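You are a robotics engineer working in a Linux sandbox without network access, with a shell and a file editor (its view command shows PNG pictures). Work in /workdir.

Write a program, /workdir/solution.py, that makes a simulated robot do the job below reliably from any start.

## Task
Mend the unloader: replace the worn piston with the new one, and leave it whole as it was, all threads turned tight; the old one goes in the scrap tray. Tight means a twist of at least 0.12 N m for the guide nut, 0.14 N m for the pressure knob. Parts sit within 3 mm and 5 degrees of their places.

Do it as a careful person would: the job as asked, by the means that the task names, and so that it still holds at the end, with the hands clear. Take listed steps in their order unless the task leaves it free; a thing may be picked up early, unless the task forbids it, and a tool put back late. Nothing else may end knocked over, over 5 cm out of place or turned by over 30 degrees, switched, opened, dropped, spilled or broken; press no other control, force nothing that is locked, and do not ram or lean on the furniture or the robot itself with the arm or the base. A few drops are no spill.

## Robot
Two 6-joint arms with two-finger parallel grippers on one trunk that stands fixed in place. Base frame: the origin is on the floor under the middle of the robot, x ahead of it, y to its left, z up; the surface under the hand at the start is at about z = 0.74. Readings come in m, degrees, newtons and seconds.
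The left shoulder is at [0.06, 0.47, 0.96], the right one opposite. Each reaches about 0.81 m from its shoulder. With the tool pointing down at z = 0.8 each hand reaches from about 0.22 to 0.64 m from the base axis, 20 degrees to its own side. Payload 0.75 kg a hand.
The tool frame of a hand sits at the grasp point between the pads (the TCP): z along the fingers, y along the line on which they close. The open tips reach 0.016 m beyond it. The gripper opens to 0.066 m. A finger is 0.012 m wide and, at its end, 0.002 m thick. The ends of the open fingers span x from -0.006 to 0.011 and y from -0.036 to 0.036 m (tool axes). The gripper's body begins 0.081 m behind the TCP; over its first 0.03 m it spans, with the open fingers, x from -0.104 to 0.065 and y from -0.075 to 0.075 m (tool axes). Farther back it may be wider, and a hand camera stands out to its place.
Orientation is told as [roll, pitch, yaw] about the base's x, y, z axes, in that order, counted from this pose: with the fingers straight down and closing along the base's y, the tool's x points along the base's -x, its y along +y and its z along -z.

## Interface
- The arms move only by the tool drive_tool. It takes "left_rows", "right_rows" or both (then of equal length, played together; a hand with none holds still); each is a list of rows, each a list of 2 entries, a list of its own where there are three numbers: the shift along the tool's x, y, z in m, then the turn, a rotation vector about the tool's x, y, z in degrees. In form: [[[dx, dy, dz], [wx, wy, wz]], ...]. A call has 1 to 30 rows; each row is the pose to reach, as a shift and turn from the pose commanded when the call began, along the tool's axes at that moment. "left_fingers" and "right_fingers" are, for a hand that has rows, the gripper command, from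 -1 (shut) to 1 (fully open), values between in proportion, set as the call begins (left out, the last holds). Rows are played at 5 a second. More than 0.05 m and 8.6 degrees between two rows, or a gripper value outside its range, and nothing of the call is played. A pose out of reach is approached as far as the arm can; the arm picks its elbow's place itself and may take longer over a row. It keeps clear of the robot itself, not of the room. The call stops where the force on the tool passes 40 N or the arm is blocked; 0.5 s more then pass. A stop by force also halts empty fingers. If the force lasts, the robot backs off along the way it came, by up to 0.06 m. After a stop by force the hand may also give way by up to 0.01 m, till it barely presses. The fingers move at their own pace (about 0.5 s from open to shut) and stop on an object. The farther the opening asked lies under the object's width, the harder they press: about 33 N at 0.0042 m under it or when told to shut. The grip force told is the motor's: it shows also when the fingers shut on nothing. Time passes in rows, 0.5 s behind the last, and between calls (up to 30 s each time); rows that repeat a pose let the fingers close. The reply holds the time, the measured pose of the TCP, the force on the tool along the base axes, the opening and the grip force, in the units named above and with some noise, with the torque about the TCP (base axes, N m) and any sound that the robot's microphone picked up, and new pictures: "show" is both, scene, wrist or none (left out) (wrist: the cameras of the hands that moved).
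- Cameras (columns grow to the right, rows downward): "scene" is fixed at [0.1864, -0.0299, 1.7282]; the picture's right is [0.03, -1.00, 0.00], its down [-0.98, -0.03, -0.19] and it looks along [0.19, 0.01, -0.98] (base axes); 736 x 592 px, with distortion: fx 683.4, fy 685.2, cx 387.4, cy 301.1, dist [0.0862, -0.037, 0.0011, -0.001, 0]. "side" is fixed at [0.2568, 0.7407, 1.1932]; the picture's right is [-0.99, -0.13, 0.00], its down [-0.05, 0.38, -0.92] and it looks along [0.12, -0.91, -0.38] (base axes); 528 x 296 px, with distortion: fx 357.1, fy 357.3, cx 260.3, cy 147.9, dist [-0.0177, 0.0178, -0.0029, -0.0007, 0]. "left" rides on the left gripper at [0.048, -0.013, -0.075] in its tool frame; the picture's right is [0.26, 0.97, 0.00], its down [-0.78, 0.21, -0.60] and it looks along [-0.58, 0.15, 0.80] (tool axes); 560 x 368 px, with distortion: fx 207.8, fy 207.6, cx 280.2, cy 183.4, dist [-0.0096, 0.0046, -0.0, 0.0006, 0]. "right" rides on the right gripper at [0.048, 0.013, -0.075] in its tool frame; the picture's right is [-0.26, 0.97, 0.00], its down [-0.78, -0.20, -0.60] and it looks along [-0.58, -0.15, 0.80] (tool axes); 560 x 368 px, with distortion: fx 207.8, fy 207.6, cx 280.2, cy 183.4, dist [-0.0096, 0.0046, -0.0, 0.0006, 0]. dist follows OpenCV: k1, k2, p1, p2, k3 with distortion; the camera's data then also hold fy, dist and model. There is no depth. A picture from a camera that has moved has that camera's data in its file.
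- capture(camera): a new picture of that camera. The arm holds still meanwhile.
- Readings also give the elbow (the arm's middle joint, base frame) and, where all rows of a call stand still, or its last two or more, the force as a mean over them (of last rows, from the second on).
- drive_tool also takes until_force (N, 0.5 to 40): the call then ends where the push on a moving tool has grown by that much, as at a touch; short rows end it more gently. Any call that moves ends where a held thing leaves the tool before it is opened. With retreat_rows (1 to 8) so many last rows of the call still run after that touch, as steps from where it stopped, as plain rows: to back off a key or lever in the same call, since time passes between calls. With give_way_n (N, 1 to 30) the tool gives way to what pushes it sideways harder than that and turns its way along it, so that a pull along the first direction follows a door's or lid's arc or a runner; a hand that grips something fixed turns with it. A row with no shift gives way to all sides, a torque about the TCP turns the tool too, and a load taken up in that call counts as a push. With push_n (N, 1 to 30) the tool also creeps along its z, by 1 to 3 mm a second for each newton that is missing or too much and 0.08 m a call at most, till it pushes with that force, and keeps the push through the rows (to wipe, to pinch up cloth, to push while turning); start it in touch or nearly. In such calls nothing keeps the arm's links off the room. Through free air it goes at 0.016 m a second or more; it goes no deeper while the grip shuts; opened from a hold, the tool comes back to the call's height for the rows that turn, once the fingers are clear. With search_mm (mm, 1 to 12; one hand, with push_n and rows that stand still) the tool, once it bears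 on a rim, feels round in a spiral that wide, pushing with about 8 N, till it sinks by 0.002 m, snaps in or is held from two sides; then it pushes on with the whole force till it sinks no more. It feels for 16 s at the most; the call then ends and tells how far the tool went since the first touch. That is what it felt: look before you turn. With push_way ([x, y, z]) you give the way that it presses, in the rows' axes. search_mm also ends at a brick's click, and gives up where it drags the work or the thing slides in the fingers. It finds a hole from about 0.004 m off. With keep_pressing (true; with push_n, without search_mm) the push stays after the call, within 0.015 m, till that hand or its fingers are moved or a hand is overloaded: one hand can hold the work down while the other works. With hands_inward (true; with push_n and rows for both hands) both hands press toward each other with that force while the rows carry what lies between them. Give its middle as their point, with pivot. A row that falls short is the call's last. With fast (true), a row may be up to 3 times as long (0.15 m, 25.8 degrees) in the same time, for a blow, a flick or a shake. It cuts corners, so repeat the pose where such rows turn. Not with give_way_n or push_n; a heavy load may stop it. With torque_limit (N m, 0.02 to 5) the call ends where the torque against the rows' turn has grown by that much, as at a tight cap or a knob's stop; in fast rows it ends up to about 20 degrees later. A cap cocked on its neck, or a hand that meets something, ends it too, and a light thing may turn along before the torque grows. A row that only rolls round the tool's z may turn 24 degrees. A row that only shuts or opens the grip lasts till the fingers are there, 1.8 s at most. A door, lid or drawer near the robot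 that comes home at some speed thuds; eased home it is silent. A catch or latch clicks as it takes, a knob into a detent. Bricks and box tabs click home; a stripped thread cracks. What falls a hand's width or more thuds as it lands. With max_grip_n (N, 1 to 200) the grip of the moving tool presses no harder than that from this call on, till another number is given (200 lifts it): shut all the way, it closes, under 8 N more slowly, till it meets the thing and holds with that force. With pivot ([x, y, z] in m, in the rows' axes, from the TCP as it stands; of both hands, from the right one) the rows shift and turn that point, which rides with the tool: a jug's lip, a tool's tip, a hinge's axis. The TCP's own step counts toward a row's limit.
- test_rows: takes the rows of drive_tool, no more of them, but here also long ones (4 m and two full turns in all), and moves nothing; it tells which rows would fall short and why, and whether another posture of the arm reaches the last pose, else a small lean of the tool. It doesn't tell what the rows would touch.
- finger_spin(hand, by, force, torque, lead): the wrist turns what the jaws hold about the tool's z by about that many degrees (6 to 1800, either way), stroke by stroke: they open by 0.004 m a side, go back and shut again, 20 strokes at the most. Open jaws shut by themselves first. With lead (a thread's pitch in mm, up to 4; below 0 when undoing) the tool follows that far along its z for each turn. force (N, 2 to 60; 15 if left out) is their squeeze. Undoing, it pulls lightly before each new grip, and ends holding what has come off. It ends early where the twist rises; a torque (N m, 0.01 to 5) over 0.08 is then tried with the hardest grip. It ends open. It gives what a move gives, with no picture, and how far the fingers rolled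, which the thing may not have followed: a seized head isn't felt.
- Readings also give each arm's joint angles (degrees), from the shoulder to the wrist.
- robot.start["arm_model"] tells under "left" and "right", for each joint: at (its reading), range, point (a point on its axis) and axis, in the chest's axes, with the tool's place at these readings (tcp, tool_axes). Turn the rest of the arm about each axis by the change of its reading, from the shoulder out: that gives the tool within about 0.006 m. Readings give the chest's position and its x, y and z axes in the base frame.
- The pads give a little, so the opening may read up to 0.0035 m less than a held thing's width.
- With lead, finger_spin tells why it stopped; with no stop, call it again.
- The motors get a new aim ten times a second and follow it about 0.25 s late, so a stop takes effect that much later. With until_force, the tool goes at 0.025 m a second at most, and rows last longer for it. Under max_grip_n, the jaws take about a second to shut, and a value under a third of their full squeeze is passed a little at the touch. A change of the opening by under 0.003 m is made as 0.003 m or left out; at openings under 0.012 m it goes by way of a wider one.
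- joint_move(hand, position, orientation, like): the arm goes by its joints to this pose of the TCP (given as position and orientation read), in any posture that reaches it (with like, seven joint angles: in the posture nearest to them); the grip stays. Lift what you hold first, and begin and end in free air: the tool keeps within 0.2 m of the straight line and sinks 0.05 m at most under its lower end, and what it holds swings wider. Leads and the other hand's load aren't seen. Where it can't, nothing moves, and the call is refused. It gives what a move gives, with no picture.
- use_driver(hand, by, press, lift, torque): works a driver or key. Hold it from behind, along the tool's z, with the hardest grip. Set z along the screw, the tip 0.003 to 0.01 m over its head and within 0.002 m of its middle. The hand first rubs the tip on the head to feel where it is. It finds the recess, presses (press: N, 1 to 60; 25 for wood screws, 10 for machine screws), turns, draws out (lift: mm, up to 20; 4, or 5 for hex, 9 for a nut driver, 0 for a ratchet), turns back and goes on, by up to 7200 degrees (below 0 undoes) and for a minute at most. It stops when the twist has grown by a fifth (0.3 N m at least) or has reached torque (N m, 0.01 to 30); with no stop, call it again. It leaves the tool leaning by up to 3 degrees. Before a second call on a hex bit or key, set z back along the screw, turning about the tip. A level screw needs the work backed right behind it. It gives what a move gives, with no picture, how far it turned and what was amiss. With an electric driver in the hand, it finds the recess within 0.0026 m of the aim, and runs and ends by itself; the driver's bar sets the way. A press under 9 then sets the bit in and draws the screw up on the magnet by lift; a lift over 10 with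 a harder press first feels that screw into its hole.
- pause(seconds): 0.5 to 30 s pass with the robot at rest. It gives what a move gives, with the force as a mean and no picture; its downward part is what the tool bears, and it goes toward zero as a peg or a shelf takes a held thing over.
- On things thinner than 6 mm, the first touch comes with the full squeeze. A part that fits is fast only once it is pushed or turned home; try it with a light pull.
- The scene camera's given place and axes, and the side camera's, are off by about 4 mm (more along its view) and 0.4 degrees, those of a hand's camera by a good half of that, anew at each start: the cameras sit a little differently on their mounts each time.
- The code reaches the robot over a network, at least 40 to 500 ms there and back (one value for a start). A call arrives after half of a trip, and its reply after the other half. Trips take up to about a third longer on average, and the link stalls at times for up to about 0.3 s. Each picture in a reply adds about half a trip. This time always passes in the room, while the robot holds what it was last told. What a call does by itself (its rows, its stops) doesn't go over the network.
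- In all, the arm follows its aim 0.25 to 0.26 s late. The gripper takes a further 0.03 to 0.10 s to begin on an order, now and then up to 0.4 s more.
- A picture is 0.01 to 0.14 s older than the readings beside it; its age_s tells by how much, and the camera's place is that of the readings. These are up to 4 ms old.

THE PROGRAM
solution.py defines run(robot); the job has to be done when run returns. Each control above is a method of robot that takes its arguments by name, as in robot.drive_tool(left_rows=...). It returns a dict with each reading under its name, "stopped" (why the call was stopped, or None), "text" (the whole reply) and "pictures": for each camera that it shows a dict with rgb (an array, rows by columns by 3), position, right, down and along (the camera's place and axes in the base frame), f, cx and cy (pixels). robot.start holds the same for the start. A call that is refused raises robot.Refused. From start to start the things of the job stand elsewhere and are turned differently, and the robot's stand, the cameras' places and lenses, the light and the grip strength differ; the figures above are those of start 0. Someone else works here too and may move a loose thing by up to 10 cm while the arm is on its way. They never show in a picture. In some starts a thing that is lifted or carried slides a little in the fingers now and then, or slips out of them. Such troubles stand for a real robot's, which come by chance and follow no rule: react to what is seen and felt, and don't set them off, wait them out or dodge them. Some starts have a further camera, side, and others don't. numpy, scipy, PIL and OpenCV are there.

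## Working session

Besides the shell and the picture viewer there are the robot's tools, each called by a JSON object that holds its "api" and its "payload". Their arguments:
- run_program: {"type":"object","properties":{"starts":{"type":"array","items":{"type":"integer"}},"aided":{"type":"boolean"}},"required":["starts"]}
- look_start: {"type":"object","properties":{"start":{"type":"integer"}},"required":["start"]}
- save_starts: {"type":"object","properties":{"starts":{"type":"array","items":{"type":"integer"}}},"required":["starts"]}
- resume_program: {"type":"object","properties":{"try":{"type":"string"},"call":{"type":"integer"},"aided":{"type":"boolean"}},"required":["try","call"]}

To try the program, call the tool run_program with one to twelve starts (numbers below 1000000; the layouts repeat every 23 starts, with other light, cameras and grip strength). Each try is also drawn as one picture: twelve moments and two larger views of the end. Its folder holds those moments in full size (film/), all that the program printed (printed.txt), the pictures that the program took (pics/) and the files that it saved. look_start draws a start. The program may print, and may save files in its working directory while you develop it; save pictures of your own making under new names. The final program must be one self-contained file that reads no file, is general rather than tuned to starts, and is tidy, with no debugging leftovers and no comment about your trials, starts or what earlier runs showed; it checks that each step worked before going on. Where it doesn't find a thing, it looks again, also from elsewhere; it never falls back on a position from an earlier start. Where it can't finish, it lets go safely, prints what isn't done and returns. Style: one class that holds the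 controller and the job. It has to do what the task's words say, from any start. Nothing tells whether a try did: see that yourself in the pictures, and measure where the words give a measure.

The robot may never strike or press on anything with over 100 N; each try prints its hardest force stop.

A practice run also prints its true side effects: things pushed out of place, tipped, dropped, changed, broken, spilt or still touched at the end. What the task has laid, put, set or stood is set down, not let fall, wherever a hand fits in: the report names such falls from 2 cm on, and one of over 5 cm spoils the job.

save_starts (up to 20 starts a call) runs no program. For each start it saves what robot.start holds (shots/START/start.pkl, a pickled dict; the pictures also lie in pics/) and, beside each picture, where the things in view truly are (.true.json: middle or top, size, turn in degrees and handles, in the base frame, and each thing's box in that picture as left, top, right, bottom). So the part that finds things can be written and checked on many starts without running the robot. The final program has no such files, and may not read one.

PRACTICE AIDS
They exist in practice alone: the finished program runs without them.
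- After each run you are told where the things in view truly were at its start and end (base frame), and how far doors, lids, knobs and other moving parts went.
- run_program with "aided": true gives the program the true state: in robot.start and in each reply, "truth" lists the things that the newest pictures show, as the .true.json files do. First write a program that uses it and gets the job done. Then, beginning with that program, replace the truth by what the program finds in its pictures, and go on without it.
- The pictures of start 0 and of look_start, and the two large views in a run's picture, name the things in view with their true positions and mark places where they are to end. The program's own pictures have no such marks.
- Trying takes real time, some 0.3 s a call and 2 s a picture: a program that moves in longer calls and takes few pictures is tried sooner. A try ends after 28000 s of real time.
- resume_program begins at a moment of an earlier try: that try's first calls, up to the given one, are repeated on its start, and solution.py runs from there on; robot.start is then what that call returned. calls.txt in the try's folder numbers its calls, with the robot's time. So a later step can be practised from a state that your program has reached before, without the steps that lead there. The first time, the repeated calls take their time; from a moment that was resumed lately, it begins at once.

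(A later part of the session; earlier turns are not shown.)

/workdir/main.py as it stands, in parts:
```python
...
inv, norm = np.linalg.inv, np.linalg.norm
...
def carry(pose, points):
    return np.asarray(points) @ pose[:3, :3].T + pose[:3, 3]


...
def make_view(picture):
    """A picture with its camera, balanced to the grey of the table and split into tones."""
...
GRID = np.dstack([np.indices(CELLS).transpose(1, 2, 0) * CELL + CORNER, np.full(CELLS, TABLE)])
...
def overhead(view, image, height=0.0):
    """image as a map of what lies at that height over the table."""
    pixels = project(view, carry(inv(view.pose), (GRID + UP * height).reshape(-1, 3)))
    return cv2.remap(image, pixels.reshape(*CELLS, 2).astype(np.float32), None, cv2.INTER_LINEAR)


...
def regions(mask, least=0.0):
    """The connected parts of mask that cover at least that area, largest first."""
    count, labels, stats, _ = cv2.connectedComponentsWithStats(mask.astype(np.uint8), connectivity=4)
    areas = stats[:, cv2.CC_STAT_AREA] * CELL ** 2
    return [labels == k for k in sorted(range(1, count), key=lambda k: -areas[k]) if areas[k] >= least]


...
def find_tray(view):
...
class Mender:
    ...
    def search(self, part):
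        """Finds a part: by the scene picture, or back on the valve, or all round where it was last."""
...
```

{"api": "run_program", "payload": {"starts": [1012,1013,1014,1015,1016,1017,1018,1019,1020,1021,1022,1023]}}

```text
start 1012: the program ran to its end; ended at 641 s after 334 calls; force stops 0; side effects: none; picture: runs/057_start1012/film.png
truly, at the start (base frame, m): new piston middle [0.332, -0.15, 0.772], turned -164.0 degrees; pressure knob middle [0.44, -0.07, 0.825], turned -90.0 degrees; scrap tray top [0.385, 0.146, 0.744], turned -81.0 degrees; scrap tray middle [0.385, 0.146, 0.753], turned -81.0 degrees; piston collar middle [0.38, -0.235, 0.747], turned -90.0 degrees; brush strip middle [0.41, -0.412, 0.758], turned 0.0 degrees
truly, at the end (base frame, m): new piston middle [0.44, -0.07, 0.812], turned -166.0 degrees; pressure knob middle [0.44, -0.07, 0.825], turned 125.0 degrees; worn piston middle [0.357, 0.108, 0.776], turned -74.0 degrees; scrap tray top [0.385, 0.146, 0.744], turned -81.0 degrees; brush strip middle [0.41, -0.412, 0.758], turned 0.0 degrees; brush strip middle [0.41, -0.462, 0.758], turned 0.0 degrees; brush strip middle [0.41, -0.512, 0.758], turned 0.0 degrees; brush strip middle [0.41, -0.562, 0.758], turned 0.0 degrees; piston collar middle [0.38, -0.235, 0.747], turned -90.0 degrees; scrap tray middle [0.385, 0.146, 0.753], turned -81.0 degrees
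Trouble: the spring is not where it was.
The unloader is mended.

start 1013: the program ran to its end; ended at 559 s after 310 calls; force stops 0; side effects: none; picture: runs/057_start1013/film.png
truly, at the start (base frame, m): new piston middle [0.401, 0.036, 0.772], turned 138.0 degrees; pressure knob middle [0.44, 0.13, 0.825], turned -90.0 degrees; scrap tray top [0.414, 0.326, 0.744], turned -60.0 degrees; piston collar middle [0.38, -0.035, 0.747], turned -90.0 degrees; scrap tray middle [0.414, 0.326, 0.753], turned -60.0 degrees; brush strip middle [0.41, -0.212, 0.758], turned 0.0 degrees; brush strip middle [0.41, -0.262, 0.758], turned 0.0 degrees; brush strip middle [0.41, -0.312, 0.758], turned 0.0 degrees; leaflet middle [0.648, 0.09, 0.873], turned -89.0 degrees; brush strip middle [0.41, -0.362, 0.758], turned 0.0 degrees
truly, at the end (base frame, m): new piston middle [0.44, 0.13, 0.812], turned 145.0 degrees; valve spring middle [0.441, 0.129, 0.835], turned -89.0 degrees; guide nut middle [0.44, 0.13, 0.811], turned 27.0 degrees; pressure knob middle [0.44, 0.13, 0.825], turned 105.0 degrees; worn piston middle [0.416, 0.324, 0.776], turned -71.0 degrees; scrap tray top [0.414, 0.326, 0.744], turned -60.0 degrees; brush strip middle [0.41, -0.362, 0.758], turned 0.0 degrees; brush strip middle [0.41, -0.312, 0.758], turned 0.0 degrees; scrap tray middle [0.414, 0.326, 0.753], turned -60.0 degrees; brush strip middle [0.41, -0.262, 0.758], turned 0.0 degrees; brush strip middle [0.41, -0.212, 0.758], turned 0.0 degrees
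Trouble: the fingers came off the guide nut.
The unloader is mended.

start 1014: the program ran to its end; ended at 714 s after 381 calls; force stops 0; side effects: none; picture: runs/057_start1014/film.png
truly, at the start (base frame, m): new piston middle [0.412, -0.188, 0.772], turned 72.0 degrees; pressure knob middle [0.44, 0.03, 0.825], turned -90.0 degrees; scrap tray top [0.352, 0.171, 0.744], turned -65.0 degrees; scrap tray middle [0.352, 0.171, 0.753], turned -65.0 degrees; leaflet middle [0.628, 0.11, 0.873], turned -84.0 degrees; piston collar middle [0.38, -0.135, 0.747], turned -90.0 degrees; brush strip middle [0.41, -0.312, 0.758], turned 0.0 degrees; brush strip middle [0.41, -0.362, 0.758], turned 0.0 degrees
truly, at the end (base frame, m): new piston middle [0.44, 0.03, 0.812], turned 102.0 degrees; valve spring middle [0.441, 0.029, 0.835], turned -94.0 degrees; guide nut middle [0.44, 0.03, 0.811], turned 22.0 degrees; pressure knob middle [0.44, 0.03, 0.825], turned 26.0 degrees; worn piston middle [0.35, 0.171, 0.776], turned -85.0 degrees; scrap tray top [0.352, 0.171, 0.744], turned -65.0 degrees; brush strip middle [0.41, -0.412, 0.758], turned 0.0 degrees; brush strip middle [0.41, -0.462, 0.758], turned 0.0 degrees; brush strip middle [0.41, -0.362, 0.758], turned 0.0 degrees; brush strip middle [0.41, -0.312, 0.758], turned 0.0 degrees; scrap tray middle [0.352, 0.171, 0.753], turned -65.0 degrees; piston collar middle [0.38, -0.135, 0.747], turned -90.0 degrees
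The unloader is mended.

start 1015: the program ran to its end; ended at 656 s after 343 calls; force stops 0; side effects: none; picture: runs/057_start1015/film.png
truly, at the start (base frame, m): new piston middle [0.276, -0.168, 0.772], turned 15.0 degrees; pressure knob middle [0.44, -0.02, 0.825], turned -90.0 degrees; scrap tray top [0.375, 0.133, 0.744], turned -98.0 degrees; piston collar middle [0.38, -0.185, 0.747], turned -90.0 degrees; scrap tray middle [0.375, 0.133, 0.753], turned -98.0 degrees; brush strip middle [0.41, -0.362, 0.758], turned 0.0 degrees; leaflet middle [0.638, -0.08, 0.873], turned -93.0 degrees; brush strip middle [0.41, -0.412, 0.758], turned 0.0 degrees; brush strip middle [0.41, -0.462, 0.758], turned 0.0 degrees
truly, at the end (base frame, m): new piston middle [0.44, -0.02, 0.812], turned 12.0 degrees; pressure knob middle [0.44, -0.02, 0.825], turned 93.0 degrees; worn piston middle [0.364, 0.106, 0.776], turned -78.0 degrees; scrap tray top [0.375, 0.133, 0.744], turned -98.0 degrees; brush strip middle [0.41, -0.412, 0.758], turned 0.0 degrees; brush strip middle [0.41, -0.462, 0.758], turned 0.0 degrees; brush strip middle [0.41, -0.362, 0.758], turned 0.0 degrees; brush strip middle [0.41, -0.512, 0.758], turned 0.0 degrees; piston collar middle [0.38, -0.185, 0.747], turned -90.0 degrees; scrap tray middle [0.375, 0.133, 0.753], turned -98.0 degrees
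The unloader is mended.

start 1016: the program ran to its end; ended at 701 s after 386 calls; force stops 0; side effects: none; picture: runs/057_start1016/film.png
truly, at the start (base frame, m): new piston middle [0.452, -0.162, 0.772], turned 19.0 degrees; pressure knob middle [0.44, -0.02, 0.825], turned -90.0 degrees; scrap tray top [0.362, 0.184, 0.744], turned -53.0 degrees; piston collar middle [0.38, -0.185, 0.747], turned -90.0 degrees; scrap tray middle [0.362, 0.184, 0.753], turned -53.0 degrees; brush strip middle [0.41, -0.362, 0.758], turned 0.0 degrees; leaflet middle [0.648, -0.061, 0.873], turned -101.0 degrees; brush strip middle [0.41, -0.412, 0.758], turned 0.0 degrees; brush strip middle [0.41, -0.462, 0.758], turned 0.0 degrees
truly, at the end (base frame, m): new piston middle [0.44, -0.02, 0.812], turned 33.0 degrees; pressure knob middle [0.44, -0.02, 0.825], turned 49.0 degrees; worn piston middle [0.345, 0.152, 0.776], turned -75.0 degrees; scrap tray top [0.362, 0.184, 0.744], turned -53.0 degrees; brush strip middle [0.41, -0.412, 0.758], turned 0.0 degrees; brush strip middle [0.41, -0.462, 0.758], turned 0.0 degrees; brush strip middle [0.41, -0.362, 0.758], turned 0.0 degrees; brush strip middle [0.41, -0.512, 0.758], turned 0.0 degrees; scrap tray middle [0.362, 0.184, 0.753], turned -53.0 degrees; piston collar middle [0.38, -0.185, 0.747], turned -90.0 degrees
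Trouble: the spring is not where it was.
The unloader is mended.

start 1017: the program ran to its end; ended at 603 s after 332 calls; force stops 0; side effects: none; picture: runs/057_start1017/film.png
truly, at the start (base frame, m): new piston middle [0.303, -0.115, 0.772], turned 38.0 degrees; pressure knob middle [0.44, 0.03, 0.825], turned -90.0 degrees; scrap tray top [0.402, 0.218, 0.744], turned -119.0 degrees; piston collar middle [0.38, -0.135, 0.747], turned -90.0 degrees; scrap tray middle [0.402, 0.218, 0.753], turned -119.0 degrees; brush strip middle [0.41, -0.312, 0.758], turned 0.0 degrees; brush strip middle [0.41, -0.362, 0.758], turned 0.0 degrees; leaflet middle [0.649, -0.046, 0.873], turned -85.0 degrees
truly, at the end (base frame, m): new piston middle [0.44, 0.03, 0.812], turned 56.0 degrees; guide nut middle [0.44, 0.03, 0.811], turned -22.0 degrees; pressure knob middle [0.44, 0.03, 0.825], turned 112.0 degrees; worn piston middle [0.403, 0.219, 0.776], turned -77.0 degrees; scrap tray top [0.402, 0.218, 0.744], turned -119.0 degrees; brush strip middle [0.41, -0.412, 0.758], turned 0.0 degrees; brush strip middle [0.41, -0.462, 0.758], turned 0.0 degrees; brush strip middle [0.41, -0.362, 0.758], turned 0.0 degrees; brush strip middle [0.41, -0.312, 0.758], turned 0.0 degrees; scrap tray middle [0.402, 0.218, 0.753], turned -119.0 degrees; piston collar middle [0.38, -0.135, 0.747], turned -90.0 degrees
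Trouble: the guide nut is not where it was.
The unloader is mended.

start 1018: the program ran to its end; ended at 635 s after 356 calls; force stops 0; side effects: none; picture: runs/057_start1018/film.png
truly, at the start (base frame, m): new piston middle [0.315, 0.009, 0.772], turned 152.0 degrees; pressure knob middle [0.44, -0.02, 0.825], turned -90.0 degrees; scrap tray top [0.421, 0.135, 0.744], turned -66.0 degrees; scrap tray middle [0.421, 0.135, 0.753], turned -66.0 degrees; piston collar middle [0.38, -0.185, 0.747], turned -90.0 degrees; brush strip middle [0.41, -0.362, 0.758], turned 0.0 degrees; brush strip middle [0.41, -0.412, 0.758], turned 0.0 degrees; leaflet middle [0.692, -0.026, 0.873], turned -102.0 degrees
truly, at the end (base frame, m): new piston middle [0.44, -0.02, 0.812], turned 150.0 degrees; pressure knob middle [0.44, -0.02, 0.825], turned 139.0 degrees; worn piston middle [0.389, 0.092, 0.776], turned -81.0 degrees; scrap tray top [0.421, 0.135, 0.744], turned -66.0 degrees; brush strip middle [0.41, -0.412, 0.758], turned 0.0 degrees; brush strip middle [0.41, -0.462, 0.758], turned 0.0 degrees; brush strip middle [0.41, -0.362, 0.758], turned 0.0 degrees; brush strip middle [0.41, -0.512, 0.758], turned 0.0 degrees; piston collar middle [0.38, -0.185, 0.747], turned -90.0 degrees; scrap tray middle [0.421, 0.135, 0.753], turned -66.0 degrees
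The unloader is mended.

start 1019: the program ran to its end; ended at 699 s after 409 calls; force stops 0; side effects: none; picture: runs/057_start1019/film.png
truly, at the start (base frame, m): new piston middle [0.39, 0.147, 0.772], turned -38.0 degrees; pressure knob middle [0.49, 0.08, 0.825], turned -90.0 degrees; scrap tray top [0.419, 0.246, 0.744], turned -89.0 degrees; piston collar middle [0.43, -0.085, 0.747], turned -90.0 degrees; scrap tray middle [0.419, 0.246, 0.753], turned -89.0 degrees; brush strip middle [0.46, -0.262, 0.758], turned 0.0 degrees; brush strip middle [0.46, -0.312, 0.758], turned 0.0 degrees; brush strip middle [0.46, -0.362, 0.758], turned 0.0 degrees; brush strip middle [0.46, -0.412, 0.758], turned 0.0 degrees; leaflet middle [0.7, 0.069, 0.873], turned -75.0 degrees
truly, at the end (base frame, m): new piston middle [0.49, 0.08, 0.812], turned -37.0 degrees; valve spring middle [0.491, 0.08, 0.835], turned -87.0 degrees; guide nut middle [0.49, 0.08, 0.811], turned -149.0 degrees; pressure knob middle [0.49, 0.08, 0.825], turned 94.0 degrees; worn piston middle [0.419, 0.245, 0.776], turned -81.0 degrees; scrap tray top [0.419, 0.246, 0.744], turned -89.0 degrees; brush strip middle [0.46, -0.412, 0.758], turned 0.0 degrees; brush strip middle [0.46, -0.362, 0.758], turned 0.0 degrees; brush strip middle [0.46, -0.312, 0.758], turned 0.0 degrees; scrap tray middle [0.419, 0.246, 0.753], turned -89.0 degrees; brush strip middle [0.46, -0.262, 0.758], turned 0.0 degrees
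Trouble: the guide nut slipped out of the fingers.
The unloader is mended.

start 1020: the program ran to its end; ended at 682 s after 333 calls; force stops 0; side effects: none; picture: runs/057_start1020/film.png
truly, at the start (base frame, m): new piston middle [0.497, 0.045, 0.772], turned -107.0 degrees; pressure knob middle [0.44, -0.07, 0.825], turned -90.0 degrees; scrap tray top [0.371, 0.113, 0.744], turned -126.0 degrees; scrap tray middle [0.371, 0.113, 0.753], turned -126.0 degrees; piston collar middle [0.38, -0.235, 0.747], turned -90.0 degrees; brush strip middle [0.41, -0.412, 0.758], turned 0.0 degrees; leaflet middle [0.695, -0.068, 0.873], turned -99.0 degrees; brush strip middle [0.41, -0.462, 0.758], turned 0.0 degrees
truly, at the end (base frame, m): new piston middle [0.44, -0.07, 0.812], turned -130.0 degrees; pressure knob middle [0.44, -0.07, 0.825], turned 111.0 degrees; worn piston middle [0.368, 0.111, 0.776], turned -75.0 degrees; scrap tray top [0.371, 0.113, 0.744], turned -126.0 degrees; brush strip middle [0.41, -0.412, 0.758], turned 0.0 degrees; brush strip middle [0.41, -0.462, 0.758], turned 0.0 degrees; brush strip middle [0.41, -0.512, 0.758], turned 0.0 degrees; brush strip middle [0.41, -0.562, 0.758], turned 0.0 degrees; piston collar middle [0.38, -0.235, 0.747], turned -90.0 degrees; scrap tray middle [0.371, 0.113, 0.753], turned -126.0 degrees
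The unloader is mended.

start 1021: the program ran to its end; ended at 749 s after 434 calls; force stops 0; side effects: none; picture: runs/057_start1021/film.png
truly, at the start (base frame, m): new piston middle [0.298, -0.027, 0.772], turned 83.0 degrees; pressure knob middle [0.44, -0.07, 0.825], turned -90.0 degrees; scrap tray top [0.365, 0.103, 0.744], turned -87.0 degrees; scrap tray middle [0.365, 0.103, 0.753], turned -87.0 degrees; piston collar middle [0.38, -0.235, 0.747], turned -90.0 degrees; leaflet middle [0.635, -0.19, 0.873], turned -84.0 degrees; brush strip middle [0.41, -0.412, 0.758], turned 0.0 degrees; brush strip middle [0.41, -0.462, 0.758], turned 0.0 degrees; brush strip middle [0.41, -0.512, 0.758], turned 0.0 degrees
truly, at the end (base frame, m): new piston middle [0.44, -0.069, 0.812], turned 63.0 degrees; pressure knob middle [0.44, -0.07, 0.825], turned 114.0 degrees; worn piston middle [0.351, 0.068, 0.776], turned -75.0 degrees; scrap tray top [0.365, 0.103, 0.744], turned -87.0 degrees; brush strip middle [0.41, -0.412, 0.758], turned 0.0 degrees; brush strip middle [0.41, -0.462, 0.758], turned 0.0 degrees; brush strip middle [0.41, -0.512, 0.758], turned 0.0 degrees; brush strip middle [0.41, -0.562, 0.758], turned 0.0 degrees; piston collar middle [0.38, -0.235, 0.747], turned -90.0 degrees; scrap tray middle [0.365, 0.103, 0.753], turned -87.0 degrees
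Trouble: the spring slipped out of the fingers.
The spring has to be taken anew.
The pressure knob has to be taken anew.
The unloader is mended.

start 1022: the program ran to its end; ended at 537 s after 293 calls; force stops 0; side effects: none; picture: runs/057_start1022/film.png
truly, at the start (base frame, m): new piston middle [0.493, -0.006, 0.772], turned -130.0 degrees; pressure knob middle [0.49, 0.13, 0.825], turned -90.0 degrees; scrap tray top [0.359, 0.293, 0.744], turned -93.0 degrees; piston collar middle [0.43, -0.035, 0.747], turned -90.0 degrees; brush strip middle [0.46, -0.212, 0.758], turned 0.0 degrees; brush strip middle [0.46, -0.262, 0.758], turned 0.0 degrees; brush strip middle [0.46, -0.312, 0.758], turned 0.0 degrees; scrap tray middle [0.359, 0.293, 0.753], turned -93.0 degrees; brush strip middle [0.46, -0.362, 0.758], turned 0.0 degrees
truly, at the end (base frame, m): new piston middle [0.49, 0.13, 0.812], turned -121.0 degrees; valve spring middle [0.491, 0.131, 0.835], turned -87.0 degrees; guide nut middle [0.49, 0.13, 0.811], turned -9.0 degrees; pressure knob middle [0.49, 0.13, 0.825], turned 114.0 degrees; worn piston middle [0.357, 0.295, 0.776], turned -82.0 degrees; scrap tray top [0.359, 0.293, 0.744], turned -93.0 degrees; scrap tray middle [0.359, 0.293, 0.753], turned -93.0 degrees; brush strip middle [0.46, -0.362, 0.758], turned 0.0 degrees; brush strip middle [0.46, -0.312, 0.758], turned 0.0 degrees; brush strip middle [0.46, -0.262, 0.758], turned 0.0 degrees; brush strip middle [0.46, -0.212, 0.758], turned 0.0 degrees
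The unloader is mended.

start 1023: the program ran to its end; ended at 628 s after 323 calls; force stops 0; side effects: none; picture: runs/057_start1023/film.png
truly, at the start (base frame, m): new piston middle [0.289, -0.037, 0.772], turned -178.0 degrees; pressure knob middle [0.44, -0.07, 0.825], turned -90.0 degrees; scrap tray top [0.382, 0.118, 0.744], turned -95.0 degrees; scrap tray middle [0.382, 0.118, 0.753], turned -95.0 degrees; piston collar middle [0.38, -0.235, 0.747], turned -90.0 degrees
truly, at the end (base frame, m): new piston middle [0.44, -0.07, 0.812], turned 166.0 degrees; pressure knob middle [0.44, -0.07, 0.825], turned 118.0 degrees; worn piston middle [0.374, 0.096, 0.776], turned -76.0 degrees; scrap tray top [0.382, 0.118, 0.744], turned -95.0 degrees; brush strip middle [0.41, -0.412, 0.758], turned 0.0 degrees; brush strip middle [0.41, -0.462, 0.758], turned 0.0 degrees; brush strip middle [0.41, -0.512, 0.758], turned 0.0 degrees; brush strip middle [0.41, -0.562, 0.758], turned 0.0 degrees; piston collar middle [0.38, -0.235, 0.747], turned -90.0 degrees; scrap tray middle [0.382, 0.118, 0.753], turned -95.0 degrees
The unloader is mended.
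```

```bash
cd /workdir && python - <<'E'
import glob,cv2,numpy as np,re
runs=['053_start1000','053_start1006','053_start1008','057_start1012','057_start1015','057_start1016','057_start1017','057_start1018','057_start1020','057_start1021','057_start1023','057_start1019']
tiles=[]
for r in runs:
    p=sorted(f for f in glob.glob(f'runs/{r}/pics/*.png') if re.search('_(left|right).png',f))
    print(r,[x.split('/')[-1] for x in p[-4:]])
    im=cv2.imread(p[-2])[20:300,110:450]
    cv2.putText(im,r[-4:],(4,18),0,.6,(0,255,255),2); tiles.append(im)
cv2.imwrite('v/a.jpg',np.vstack([np.hstack(tiles[i:i+4]) for i in range(0,12,4)]))
E
```

```text
053_start1000 ['302_right.png', '304_right.png', '307_right.png', '309_right.png']
053_start1006 ['276_right.png', '279_right.png', '282_right.png', '284_right.png']
053_start1008 ['302_right.png', '304_right.png', '307_right.png', '309_right.png']
057_start1012 ['307_right.png', '310_right.png', '312_right.png', '325_right.png']
057_start1015 ['318_right.png', '320_right.png', '324_right.png', '326_right.png']
057_start1016 ['424_right.png', '426_right.png', '428_right.png', '429_right.png']
057_start1017 ['309_left.png', '311_left.png', '314_left.png', '316_left.png']
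057_start1018 ['332_right.png', '334_right.png', '338_right.png', '340_right.png']
057_start1020 ['327_right.png', '329_right.png', '332_right.png', '335_right.png']
057_start1021 ['393_right.png', '396_right.png', '410_right.png', '420_right.png']
057_start1023 ['299_right.png', '301_right.png', '304_right.png', '306_right.png']
057_start1019 ['387_left.png', '389_left.png', '392_left.png', '395_left.png']
```

View /workdir/runs/057_start1021/film.png

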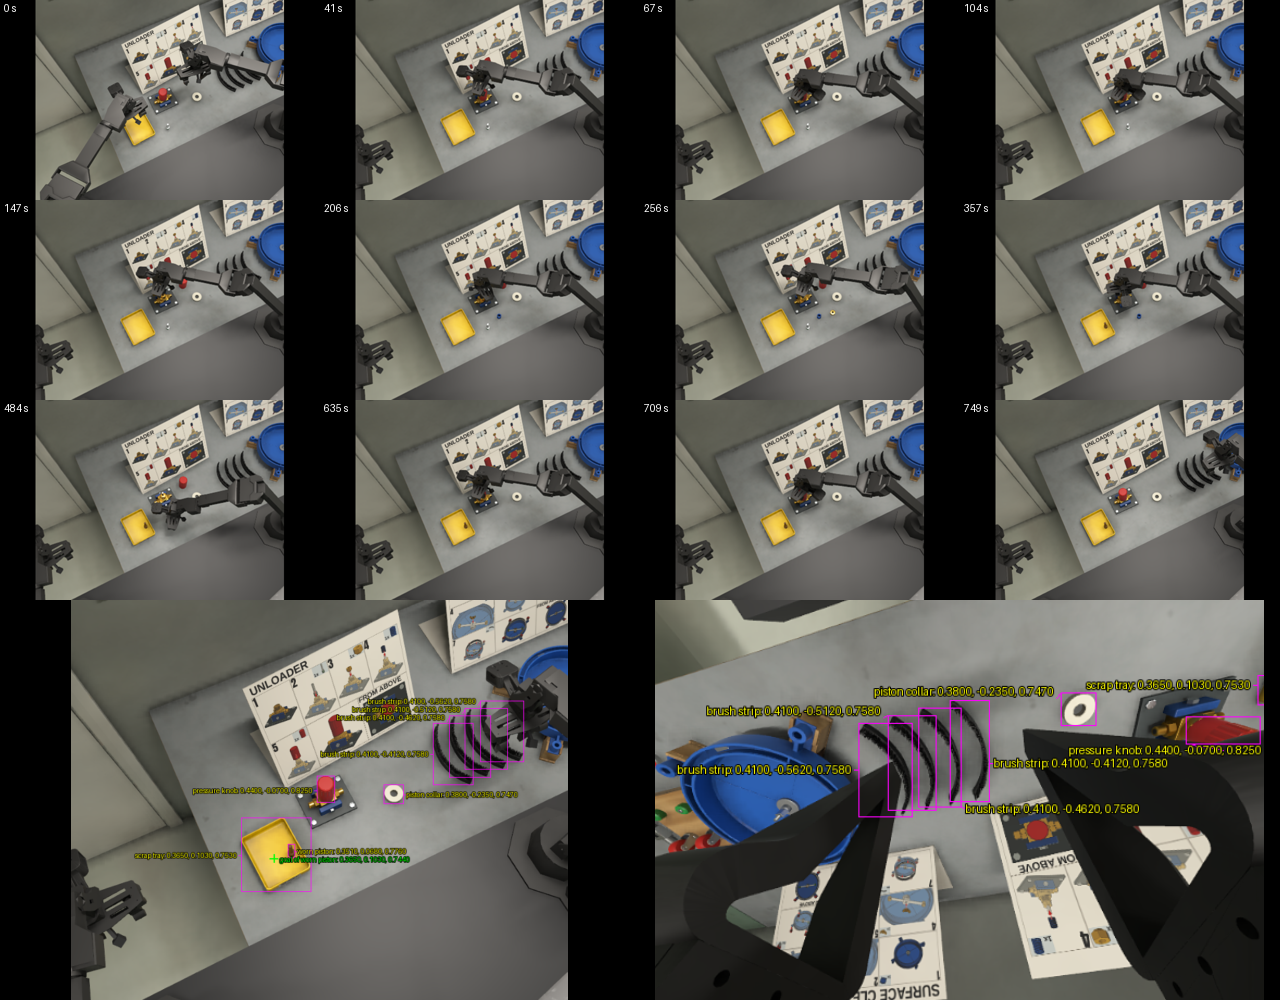

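View /workdir/v/a.jpg

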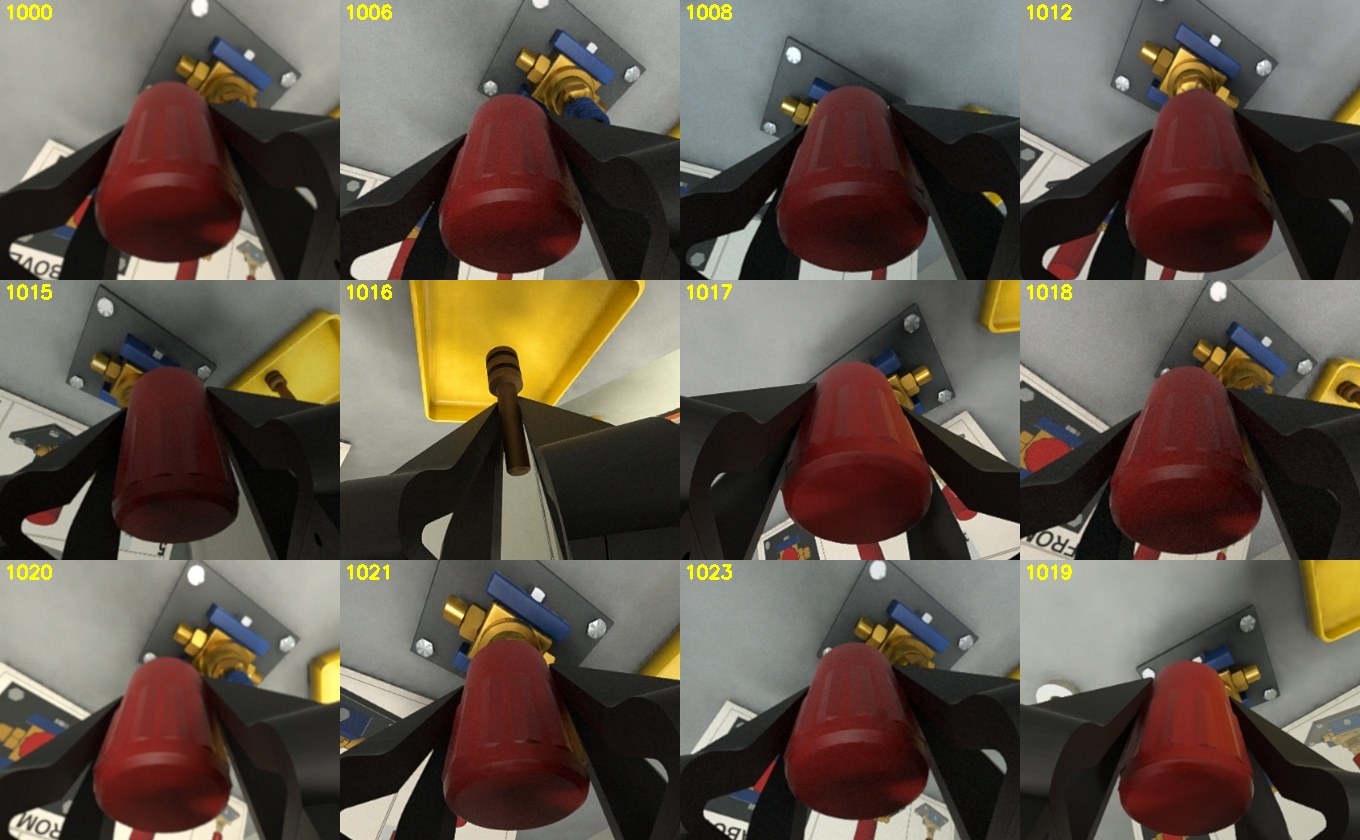

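```bash
cd /workdir && ls runs/057_start1016/pics/*.png | xargs -n1 basename | tr '\n' ' '; echo; ls -l --time-style=full-iso runs/057_start1016/pics/*.png | awk '{print $7,$9}' | sed 's/\.[0-9]* .*\// /' | sed -n '1,6p;40,46p;70,100p' | tr '\n' ';'; echo; grep -c capture runs/057_start1016/calls.txt; grep capture runs/057_start1016/calls.txt | awk '{print $1":"$2}' | tr '\n' ' '
```

```text
000_left.png 000_right.png 000_scene.png 000_side.png 004_scene.png 007_right.png 009_right.png 012_right.png 014_right.png 017_right.png 019_right.png 085_right.png 088_right.png 103_right.png 108_right.png 154_right.png 158_right.png 169_right.png 173_right.png 174_right.png 181_right.png 189_right.png 191_right.png 194_right.png 196_right.png 215_right.png 221_right.png 224_right.png 227_right.png 229_right.png 286_right.png 290_right.png 292_right.png 294_scene.png 296_right.png 299_right.png 302_right.png 304_right.png 307_right.png 310_right.png 325_right.png 331_right.png 333_right.png 336_right.png 338_right.png 402_scene.png 404_left.png 406_left.png 408_left.png 410_left.png 412_left.png 414_left.png 418_right.png 424_right.png 426_right.png 428_right.png 429_right.png 
00:00:00 000_left.png;00:00:00 000_right.png;00:00:00 000_scene.png;00:00:00 000_side.png;00:00:00 004_scene.png;00:00:00 007_right.png;00:00:00 310_right.png;00:00:00 325_right.png;00:00:00 331_right.png;00:00:00 333_right.png;00:00:00 336_right.png;00:00:00 338_right.png;00:00:00 402_scene.png;
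53
3:7.8 5:18.8 7:22.6 9:27.8 11:31.6 13:34.5 15:38.1 66:133.6 69:138.5 81:159.5 85:166.0 125:242.0 128:247.8 138:266.2 142:273.2 143:273.4 149:284.9 156:294.8 158:297.5 161:302.8 163:305.5 180:333.5 186:342.0 188:344.8 191:350.8 193:353.2 246:446.6 249:451.2 251:455.0 253:460.4 255:465.5 258:470.4 261:474.8 263:477.5 266:483.0 268:485.5 283:508.5 288:516.6 290:519.3 293:524.1 295:527.1 355:638.1 357:643.5 359:647.2 361:652.3 363:655.8 365:658.6 367:662.8 370:674.1 376:682.5 378:685.0 380:687.2 381:687.5 
```

```bash
cd /workdir && python - <<'E'
import cv2,numpy as np
r='runs/057_start1016/pics/'
t=[cv2.resize(cv2.imread(r+n)[120:420,150:550],None,fx=1.4,fy=1.4) for n in ('294_scene.png','402_scene.png')]
u=[cv2.imread(r+n) for n in ('174_right.png','418_right.png','424_right.png','429_right.png')]
cv2.imwrite('v/a.jpg',np.vstack([np.hstack(t),np.hstack(u[:2]),np.hstack(u[2:])]))
E
cat runs/057_start1016/printed.txt
```

```text
Trouble: the spring is not where it was.
The unloader is mended.
```

View /workdir/v/a.jpg

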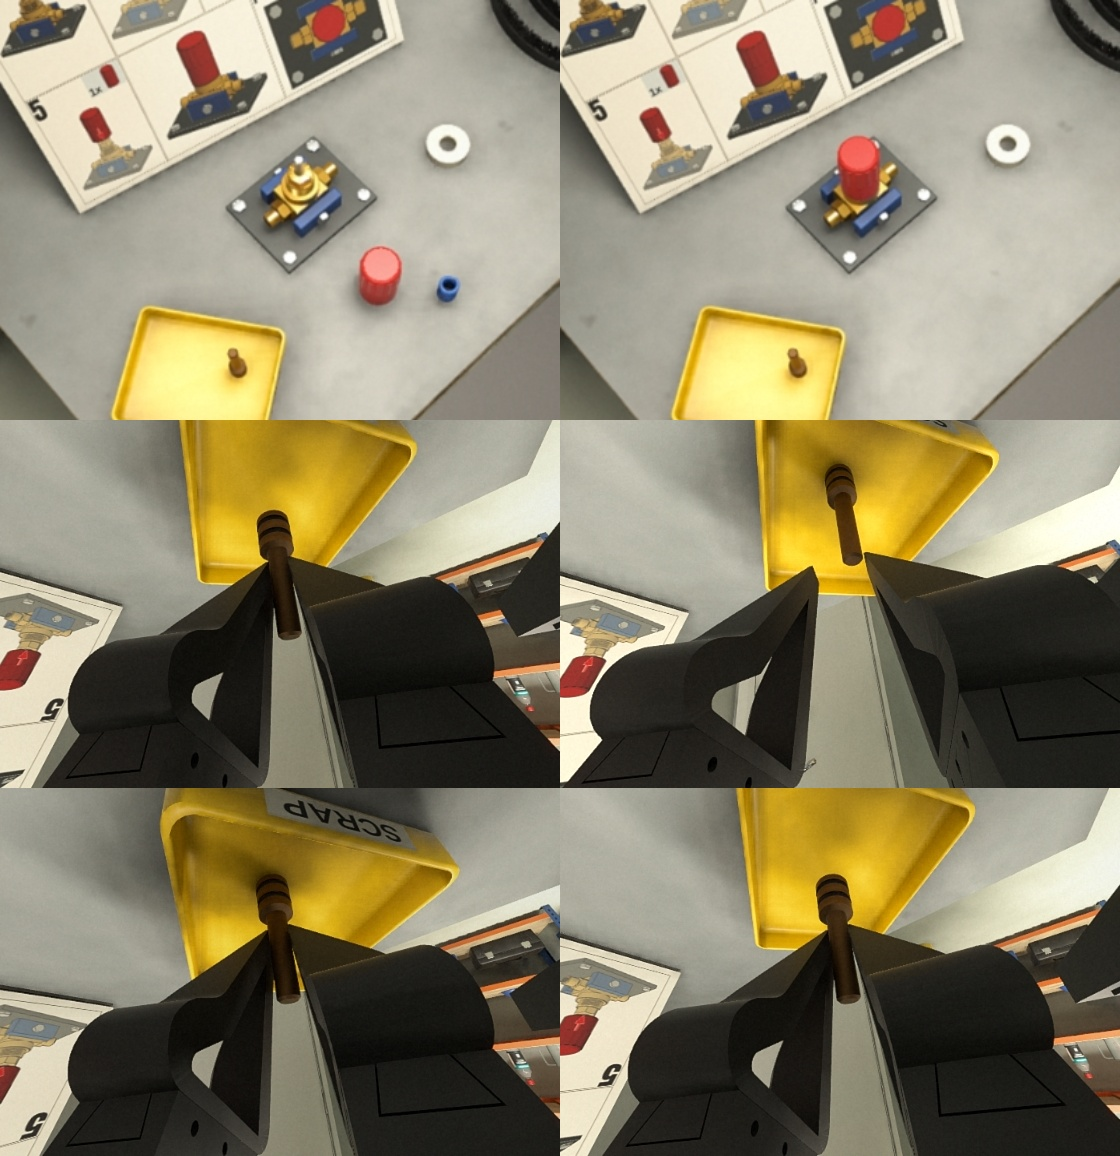

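```bash
cd /workdir && cat runs/057_start1016/pics/402_scene.json | head -c 600; echo; ls shots | wc -l; cat > t50.py <<'E'
import sys,glob,json,re,cv2,numpy as np,pickle
from main import *
from multiprocessing import Pool
def load(p):
    try: d=json.load(open(p[:-4]+'.json'))
    except FileNotFoundError: d=None
    return d
def one(job):
    p,j,filled=job
    d=json.load(open(j)); d['rgb']=cv2.imread(p)[...,::-1]
    v=make_view(d); tray=find_tray(v)
    if tray is None: return p,filled,None
    inside=(np.abs(carry(inv(tray),GRID)[...,:2])<[0.055,0.07]).all(2)
    yellow,rust,light=(overhead(v,v.tones[t],0.01) for t in ('brass','rust','light'))
    def area(m):
        r=regions(inside&m); return r[0].sum()*4 if r else 0
    my,ml=np.median(yellow[inside]),np.median(light[inside])
    return p,filled,(area((yellow<.42*my)&(rust>0)),area(yellow<.42*my),area(light<.4*ml),area(light<.5*ml),area(light<.6*ml),area((light<.55*ml)&(yellow<.55*my)),round(float(my),2),round(float(ml),2))
jobs=[]
for r in sorted(glob.glob('runs/0[45][0-9]_start*')):
    s=sorted(glob.glob(r+'/pics/*_scene.png'))
    try: ok='is mended' in open(r+'/printed.txt').read()
    except FileNotFoundError: continue
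    if len(s)>2 and ok:
        j=r+'/pics/000_scene.json'
        jobs+=[(s[-1],j,1),(s[1],j,0)]
for s in sorted(glob.glob('shots/*/pics/*scene.png')): jobs.append((s,s[:-4]+'.json',0))
if __name__=='__main__':
    with Pool(8) as P: res=P.map(one,jobs)
    pickle.dump(res,open('t50.pkl','wb'))
    for f in (1,0):
        a=np.array([x[2] for x in res if x[1]==f and x[2]]); print(f,len(a),sum(1 for x in res if x[1]==f and not x[2]))
        np.set_printoptions(suppress=True,precision=2,linewidth=200)
        for q in (0,2,5,50,95,98,100): print('  ',q,np.percentile(a,q,axis=0))
    for x in res:
        if x[2] and ((x[1] and x[2][0]<90) or (not x[1] and max(x[2][:4])>20)): print(x)
E
python t50.py 2>&1 | head -60
```

```text
{"position": [0.105, 0.2448, 1.6429], "right": [-0.682, -0.7313, 0.0], "down": [-0.6803, 0.6345, -0.3669], "along": [0.2683, -0.2502, -0.9303], "f": 644.1, "cx": 387.4, "cy": 301.1, "fy": 645.8, "dist": [0.0862, -0.037, 0.0011, -0.001, 0], "model": "radial", "age_s": 0.041}
140
1 70 0
   0 [ 0.    0.    0.    0.   16.    0.    0.79  1.04]
   2 [ 28.88  76.    15.04 172.16 242.24  99.36   1.05   1.08]
   5 [ 77.8   98.    33.8  221.8  312.   191.6    1.18   1.09]
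   50 [236.   246.   124.   326.   426.   356.     1.46   1.25]
   95 [471.4  478.   266.2  594.4  774.8  636.8    1.66   1.5 ]
   98 [549.04 559.68 274.48 637.36 825.36 665.92   1.67   1.54]
   100 [672.   676.   440.   756.   952.   696.     1.71   1.56]
0 172 38
   0 [0.   0.   0.   0.   0.   0.   0.58 0.97]
   2 [0.  0.  0.  0.  4.  0.  1.1 1. ]
   5 [0.   0.   0.   0.   8.   0.   1.19 1.06]
   50 [ 0.    0.    0.   12.   54.    0.    1.46  1.24]
   95 [  52.   2446.8   713.8  1099.8  1388.6  1283.6     1.7     1.46]
   98 [  96.   3059.76  887.52 1448.4  1965.76 1683.36    1.75    1.57]
   100 [ 208.   4020.   1344.   2028.   3684.   3164.      1.9     1.65]
('runs/048_start152/pics/397_scene.png', 1, (0, np.int64(368), 0, 0, np.int64(16), 0, 0.79, 1.14))
('runs/048_start152/pics/004_scene.png', 0, (0, np.int64(516), 0, 0, 0, 0, 0.58, 1.19))
('runs/050_start181/pics/491_scene.png', 1, (np.int64(76), np.int64(76), np.int64(12), np.int64(224), np.int64(328), np.int64(256), 1.48, 1.31))
('runs/051_start186/pics/525_scene.png', 1, (np.int64(76), np.int64(76), np.int64(40), np.int64(248), np.int64(344), np.int64(144), 1.11, 1.23))
('runs/051_start187/pics/004_scene.png', 0, (0, 0, np.int64(4), np.int64(24), np.int64(40), 0, 1.34, 1.34))
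('runs/052_start209/pics/417_scene.png', 1, (np.int64(80), np.int64(80), np.int64(168), np.int64(312), np.int64(400), np.int64(204), 1.39, 1.54))
('runs/057_start1016/pics/402_scene.png', 1, (0, 0, np.int64(172), np.int64(272), np.int64(368), np.int64(72), 1.02, 1.53))
('shots/10/pics/000_scene.png', 0, (np.int64(32), np.int64(980), np.int64(656), np.int64(916), np.int64(1004), np.int64(964), 1.45, 1.13))
('shots/13/pics/000_scene.png', 0, (np.int64(48), np.int64(888), np.int64(236), np.int64(388), np.int64(460), np.int64(416), 1.53, 1.15))
('shots/14/pics/000_scene.png', 0, (0, 0, 0, np.int64(32), np.int64(104), 0, 1.9, 1.38))
('shots/15/pics/000_scene.png', 0, (np.int64(44), np.int64(1004), np.int64(424), np.int64(440), np.int64(1000), np.int64(940), 1.52, 1.27))
('shots/19/pics/000_scene.png', 0, (np.int64(8), np.int64(3356), np.int64(208), np.int64(2028), np.int64(3276), np.int64(3164), 1.33, 1.14))
('shots/2/pics/000_scene.png', 0, (np.int64(12), np.int64(1776), np.int64(184), np.int64(1124), np.int64(1200), np.int64(1164), 1.36, 1.25))
('shots/21/pics/000_scene.png', 0, (np.int64(96), np.int64(2292), np.int64(952), np.int64(1524), np.int64(1640), np.int64(1572), 1.54, 1.21))
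('shots/24/pics/000_scene.png', 0, (np.int64(28), np.int64(1996), np.int64(1020), np.int64(1652), np.int64(1900), np.int64(1796), 1.32, 1.0))
('shots/25/pics/000_scene.png', 0, (np.int64(36), np.int64(1936), np.int64(276), np.int64(876), np.int64(976), np.int64(924), 1.22, 1.39))
('shots/26/pics/000_scene.png', 0, (np.int64(8), np.int64(748), np.int64(584), np.int64(680), np.int64(716), np.int64(692), 1.51, 1.35))
('shots/29/pics/000_scene.png', 0, (np.int64(68), np.int64(1660), np.int64(404), np.int64(724), np.int64(1292), np.int64(1188), 1.37, 1.25))
('shots/3/pics/000_scene.png', 0, (np.int64(12), np.int64(500), np.int64(24), np.int64(352), np.int64(484), np.int64(472), 1.56, 1.21))
('shots/300/pics/000_scene.png', 0, (np.int64(16), np.int64(212), np.int64(180), np.int64(192), np.int64(200), np.int64(196), 1.4, 1.16))
('shots/301/pics/000_scene.png', 0, (np.int64(16), np.int64(180), np.int64(32), np.int64(76), np.int64(184), np.int64(88), 1.28, 1.22))
('shots/302/pics/000_scene.png', 0, (np.int64(12), np.int64(964), np.int64(408), np.int64(676), np.int64(996), np.int64(924), 1.6, 1.28))
('shots/303/pics/000_scene.png', 0, (np.int64(4), np.int64(1880), np.int64(804), np.int64(1036), np.int64(1148), np.int64(1104), 1.3, 1.19))
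('shots/304/pics/000_scene.png', 0, (np.int64(28), np.int64(2812), np.int64(640), np.int64(1060), np.int64(3684), np.int64(1348), 1.25, 1.23))
('shots/305/pics/000_scene.png', 0, (np.int64(4), np.int64(1772), np.int64(256), np.int64(340), np.int64(452), np.int64(420), 1.4, 1.3))
('shots/308/pics/000_scene.png', 0, (np.int64(24), np.int64(1968), np.int64(728), np.int64(972), np.int64(1996), np.int64(1920), 1.19, 1.43))
('shots/31/pics/000_scene.png', 0, (np.int64(28), np.int64(744), np.int64(272), np.int64(628), np.int64(700), np.int64(664), 1.47, 1.07))
('shots/310/pics/000_scene.png', 0, (np.int64(20), np.int64(1256), np.int64(948), np.int64(1240), np.int64(1268), np.int64(1252), 1.45, 1.19))
('shots/312/pics/000_scene.png', 0, (np.int64(4), np.int64(4020), np.int64(20), np.int64(124), np.int64(264), np.int64(144), 1.45, 1.04))
('shots/313/pics/000_scene.png', 0, (np.int64(4), np.int64(1920), np.int64(64), np.int64(1252), np.int64(1312), np.int64(1280), 1.25, 1.01))
('shots/314/pics/000_scene.png', 0, (0, np.int64(460), np.int64(28), np.int64(428), np.int64(488), np.int64(440), 1.31, 1.3))
('shots/315/pics/000_scene.png', 0, (np.int64(36), np.int64(336), np.int64(288), np.int64(324), np.int64(360), np.int64(316), 1.46, 1.43))
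('shots/316/pics/000_scene.png', 0, (np.int64(160), np.int64(1412), np.int64(716), np.int64(828), np.int64(896), np.int64(868), 1.48, 1.02))
('shots/318/pics/000_scene.png', 0, (np.int64(32), np.int64(3340), np.int64(336), np.int64(400), np.int64(672), np.int64(452), 1.43, 0.99))
('shots/320/pics/000_scene.png', 0, (np.int64(44), np.int64(2636), np.int64(740), np.int64(1344), np.int64(2024), np.int64(1428), 1.45, 1.21))
('shots/324/pics/000_scene.png', 0, (np.int64(28), np.int64(712), np.int64(132), np.int64(680), np.int64(708), np.int64(696), 1.33, 1.35))
('shots/325/pics/000_scene.png', 0, (np.int64(96), np.int64(416), np.int64(308), np.int64(396), np.int64(428), np.int64(412), 1.7, 1.16))
('shots/328/pics/000_scene.png', 0, (np.int64(12), np.int64(3132), np.int64(412), np.int64(520), np.int64(568), np.int64(548), 1.5, 1.24))
('shots/329/pics/000_scene.png', 0, (np.int64(28), np.int64(196), np.int64(184), np.int64(188), np.int64(192), np.int64(188), 1.55, 1.12))
('shots/33/pics/000_scene.png', 0, (0, 0, np.int64(12), np.int64(112), np.int64(244), np.int64(4), 1.21, 1.03))
('shots/331/pics/000_scene.png', 0, (np.int64(4), np.int64(348), np.int64(8), np.int64(332), np.int64(368), np.int64(352), 1.36, 1.45))
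('shots/332/pics/000_scene.png', 0, (np.int64(16), np.int64(900), np.int64(164), np.int64(376), np.int64(668), np.int64(576), 1.33, 1.45))
('shots/334/pics/000_scene.png', 0, (np.int64(180), np.int64(1324), np.int64(652), np.int64(660), np.int64(692), np.int64(664), 1.49, 1.19))
('shots/337/pics/000_scene.png', 0, (np.int64(28), np.int64(488), np.int64(204), np.int64(312), np.int64(528), np.int64(420), 1.73, 1.24))
```

```bash
cd /workdir && python - <<'E'
s=open('t50.py').read()
a=s.index("    return p,filled,(area(");b=s.index("jobs=[]")
s=s[:a]+"    return p,filled,tuple(int(area(((yellow<.42*my)|(light<k*ml))&(rust>0))) for k in (0,.4,.45,.5,.55))\n"+s[b:]
s=s.replace("runs/0[45][0-9]_start*","runs/0[345][0-9]_start*").replace("for s in sorted(glob.glob('shots/*/pics/*scene.png')): jobs.append((s,s[:-4]+'.json',0))\n","")
s=s.replace("if len(s)>2 and ok:","if len(s)>2 and ok and s[1].endswith('004_scene.png'):")
s=s.replace("(x[1] and x[2][0]<90) or (not x[1] and max(x[2][:4])>20)","(x[1] and x[2][2]<120) or (not x[1] and max(x[2])>30)")
open('t51.py','w').write(s)
E
python t51.py 2>&1 | head -40
```

```text
1 90 0
   0 [ 0.  0.  0.  0. 12.]
   2 [ 59.28 120.08 202.8  232.56 252.56]
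   5 [ 98.  161.  225.8 269.8 296. ]
   50 [236. 332. 360. 386. 406.]
   95 [471.4 604.4 678.2 711.4 748.6]
   98 [584.88 645.68 698.16 756.88 792.  ]
   100 [672. 700. 736. 760. 896.]
0 90 0
   0 [0. 0. 0. 0. 0.]
   2 [0. 0. 0. 0. 0.]
   5 [0. 0. 0. 0. 0.]
   50 [ 0.  0.  0.  0. 12.]
   95 [ 0.   2.2  8.  14.2 32. ]
   98 [ 0.    4.    8.   17.76 37.76]
   100 [ 0. 12. 12. 24. 44.]
('runs/036_start119/pics/004_scene.png', 0, (0, 12, 12, 24, 44))
('runs/036_start131/pics/004_scene.png', 0, (0, 0, 4, 8, 32))
('runs/048_start152/pics/397_scene.png', 1, (0, 0, 0, 0, 12))
('runs/049_start176/pics/004_scene.png', 0, (0, 0, 4, 8, 36))
('runs/049_start180/pics/004_scene.png', 0, (0, 4, 8, 16, 32))
('runs/057_start1021/pics/004_scene.png', 0, (0, 0, 4, 16, 44))
('runs/057_start1023/pics/004_scene.png', 0, (0, 0, 0, 12, 36))
```

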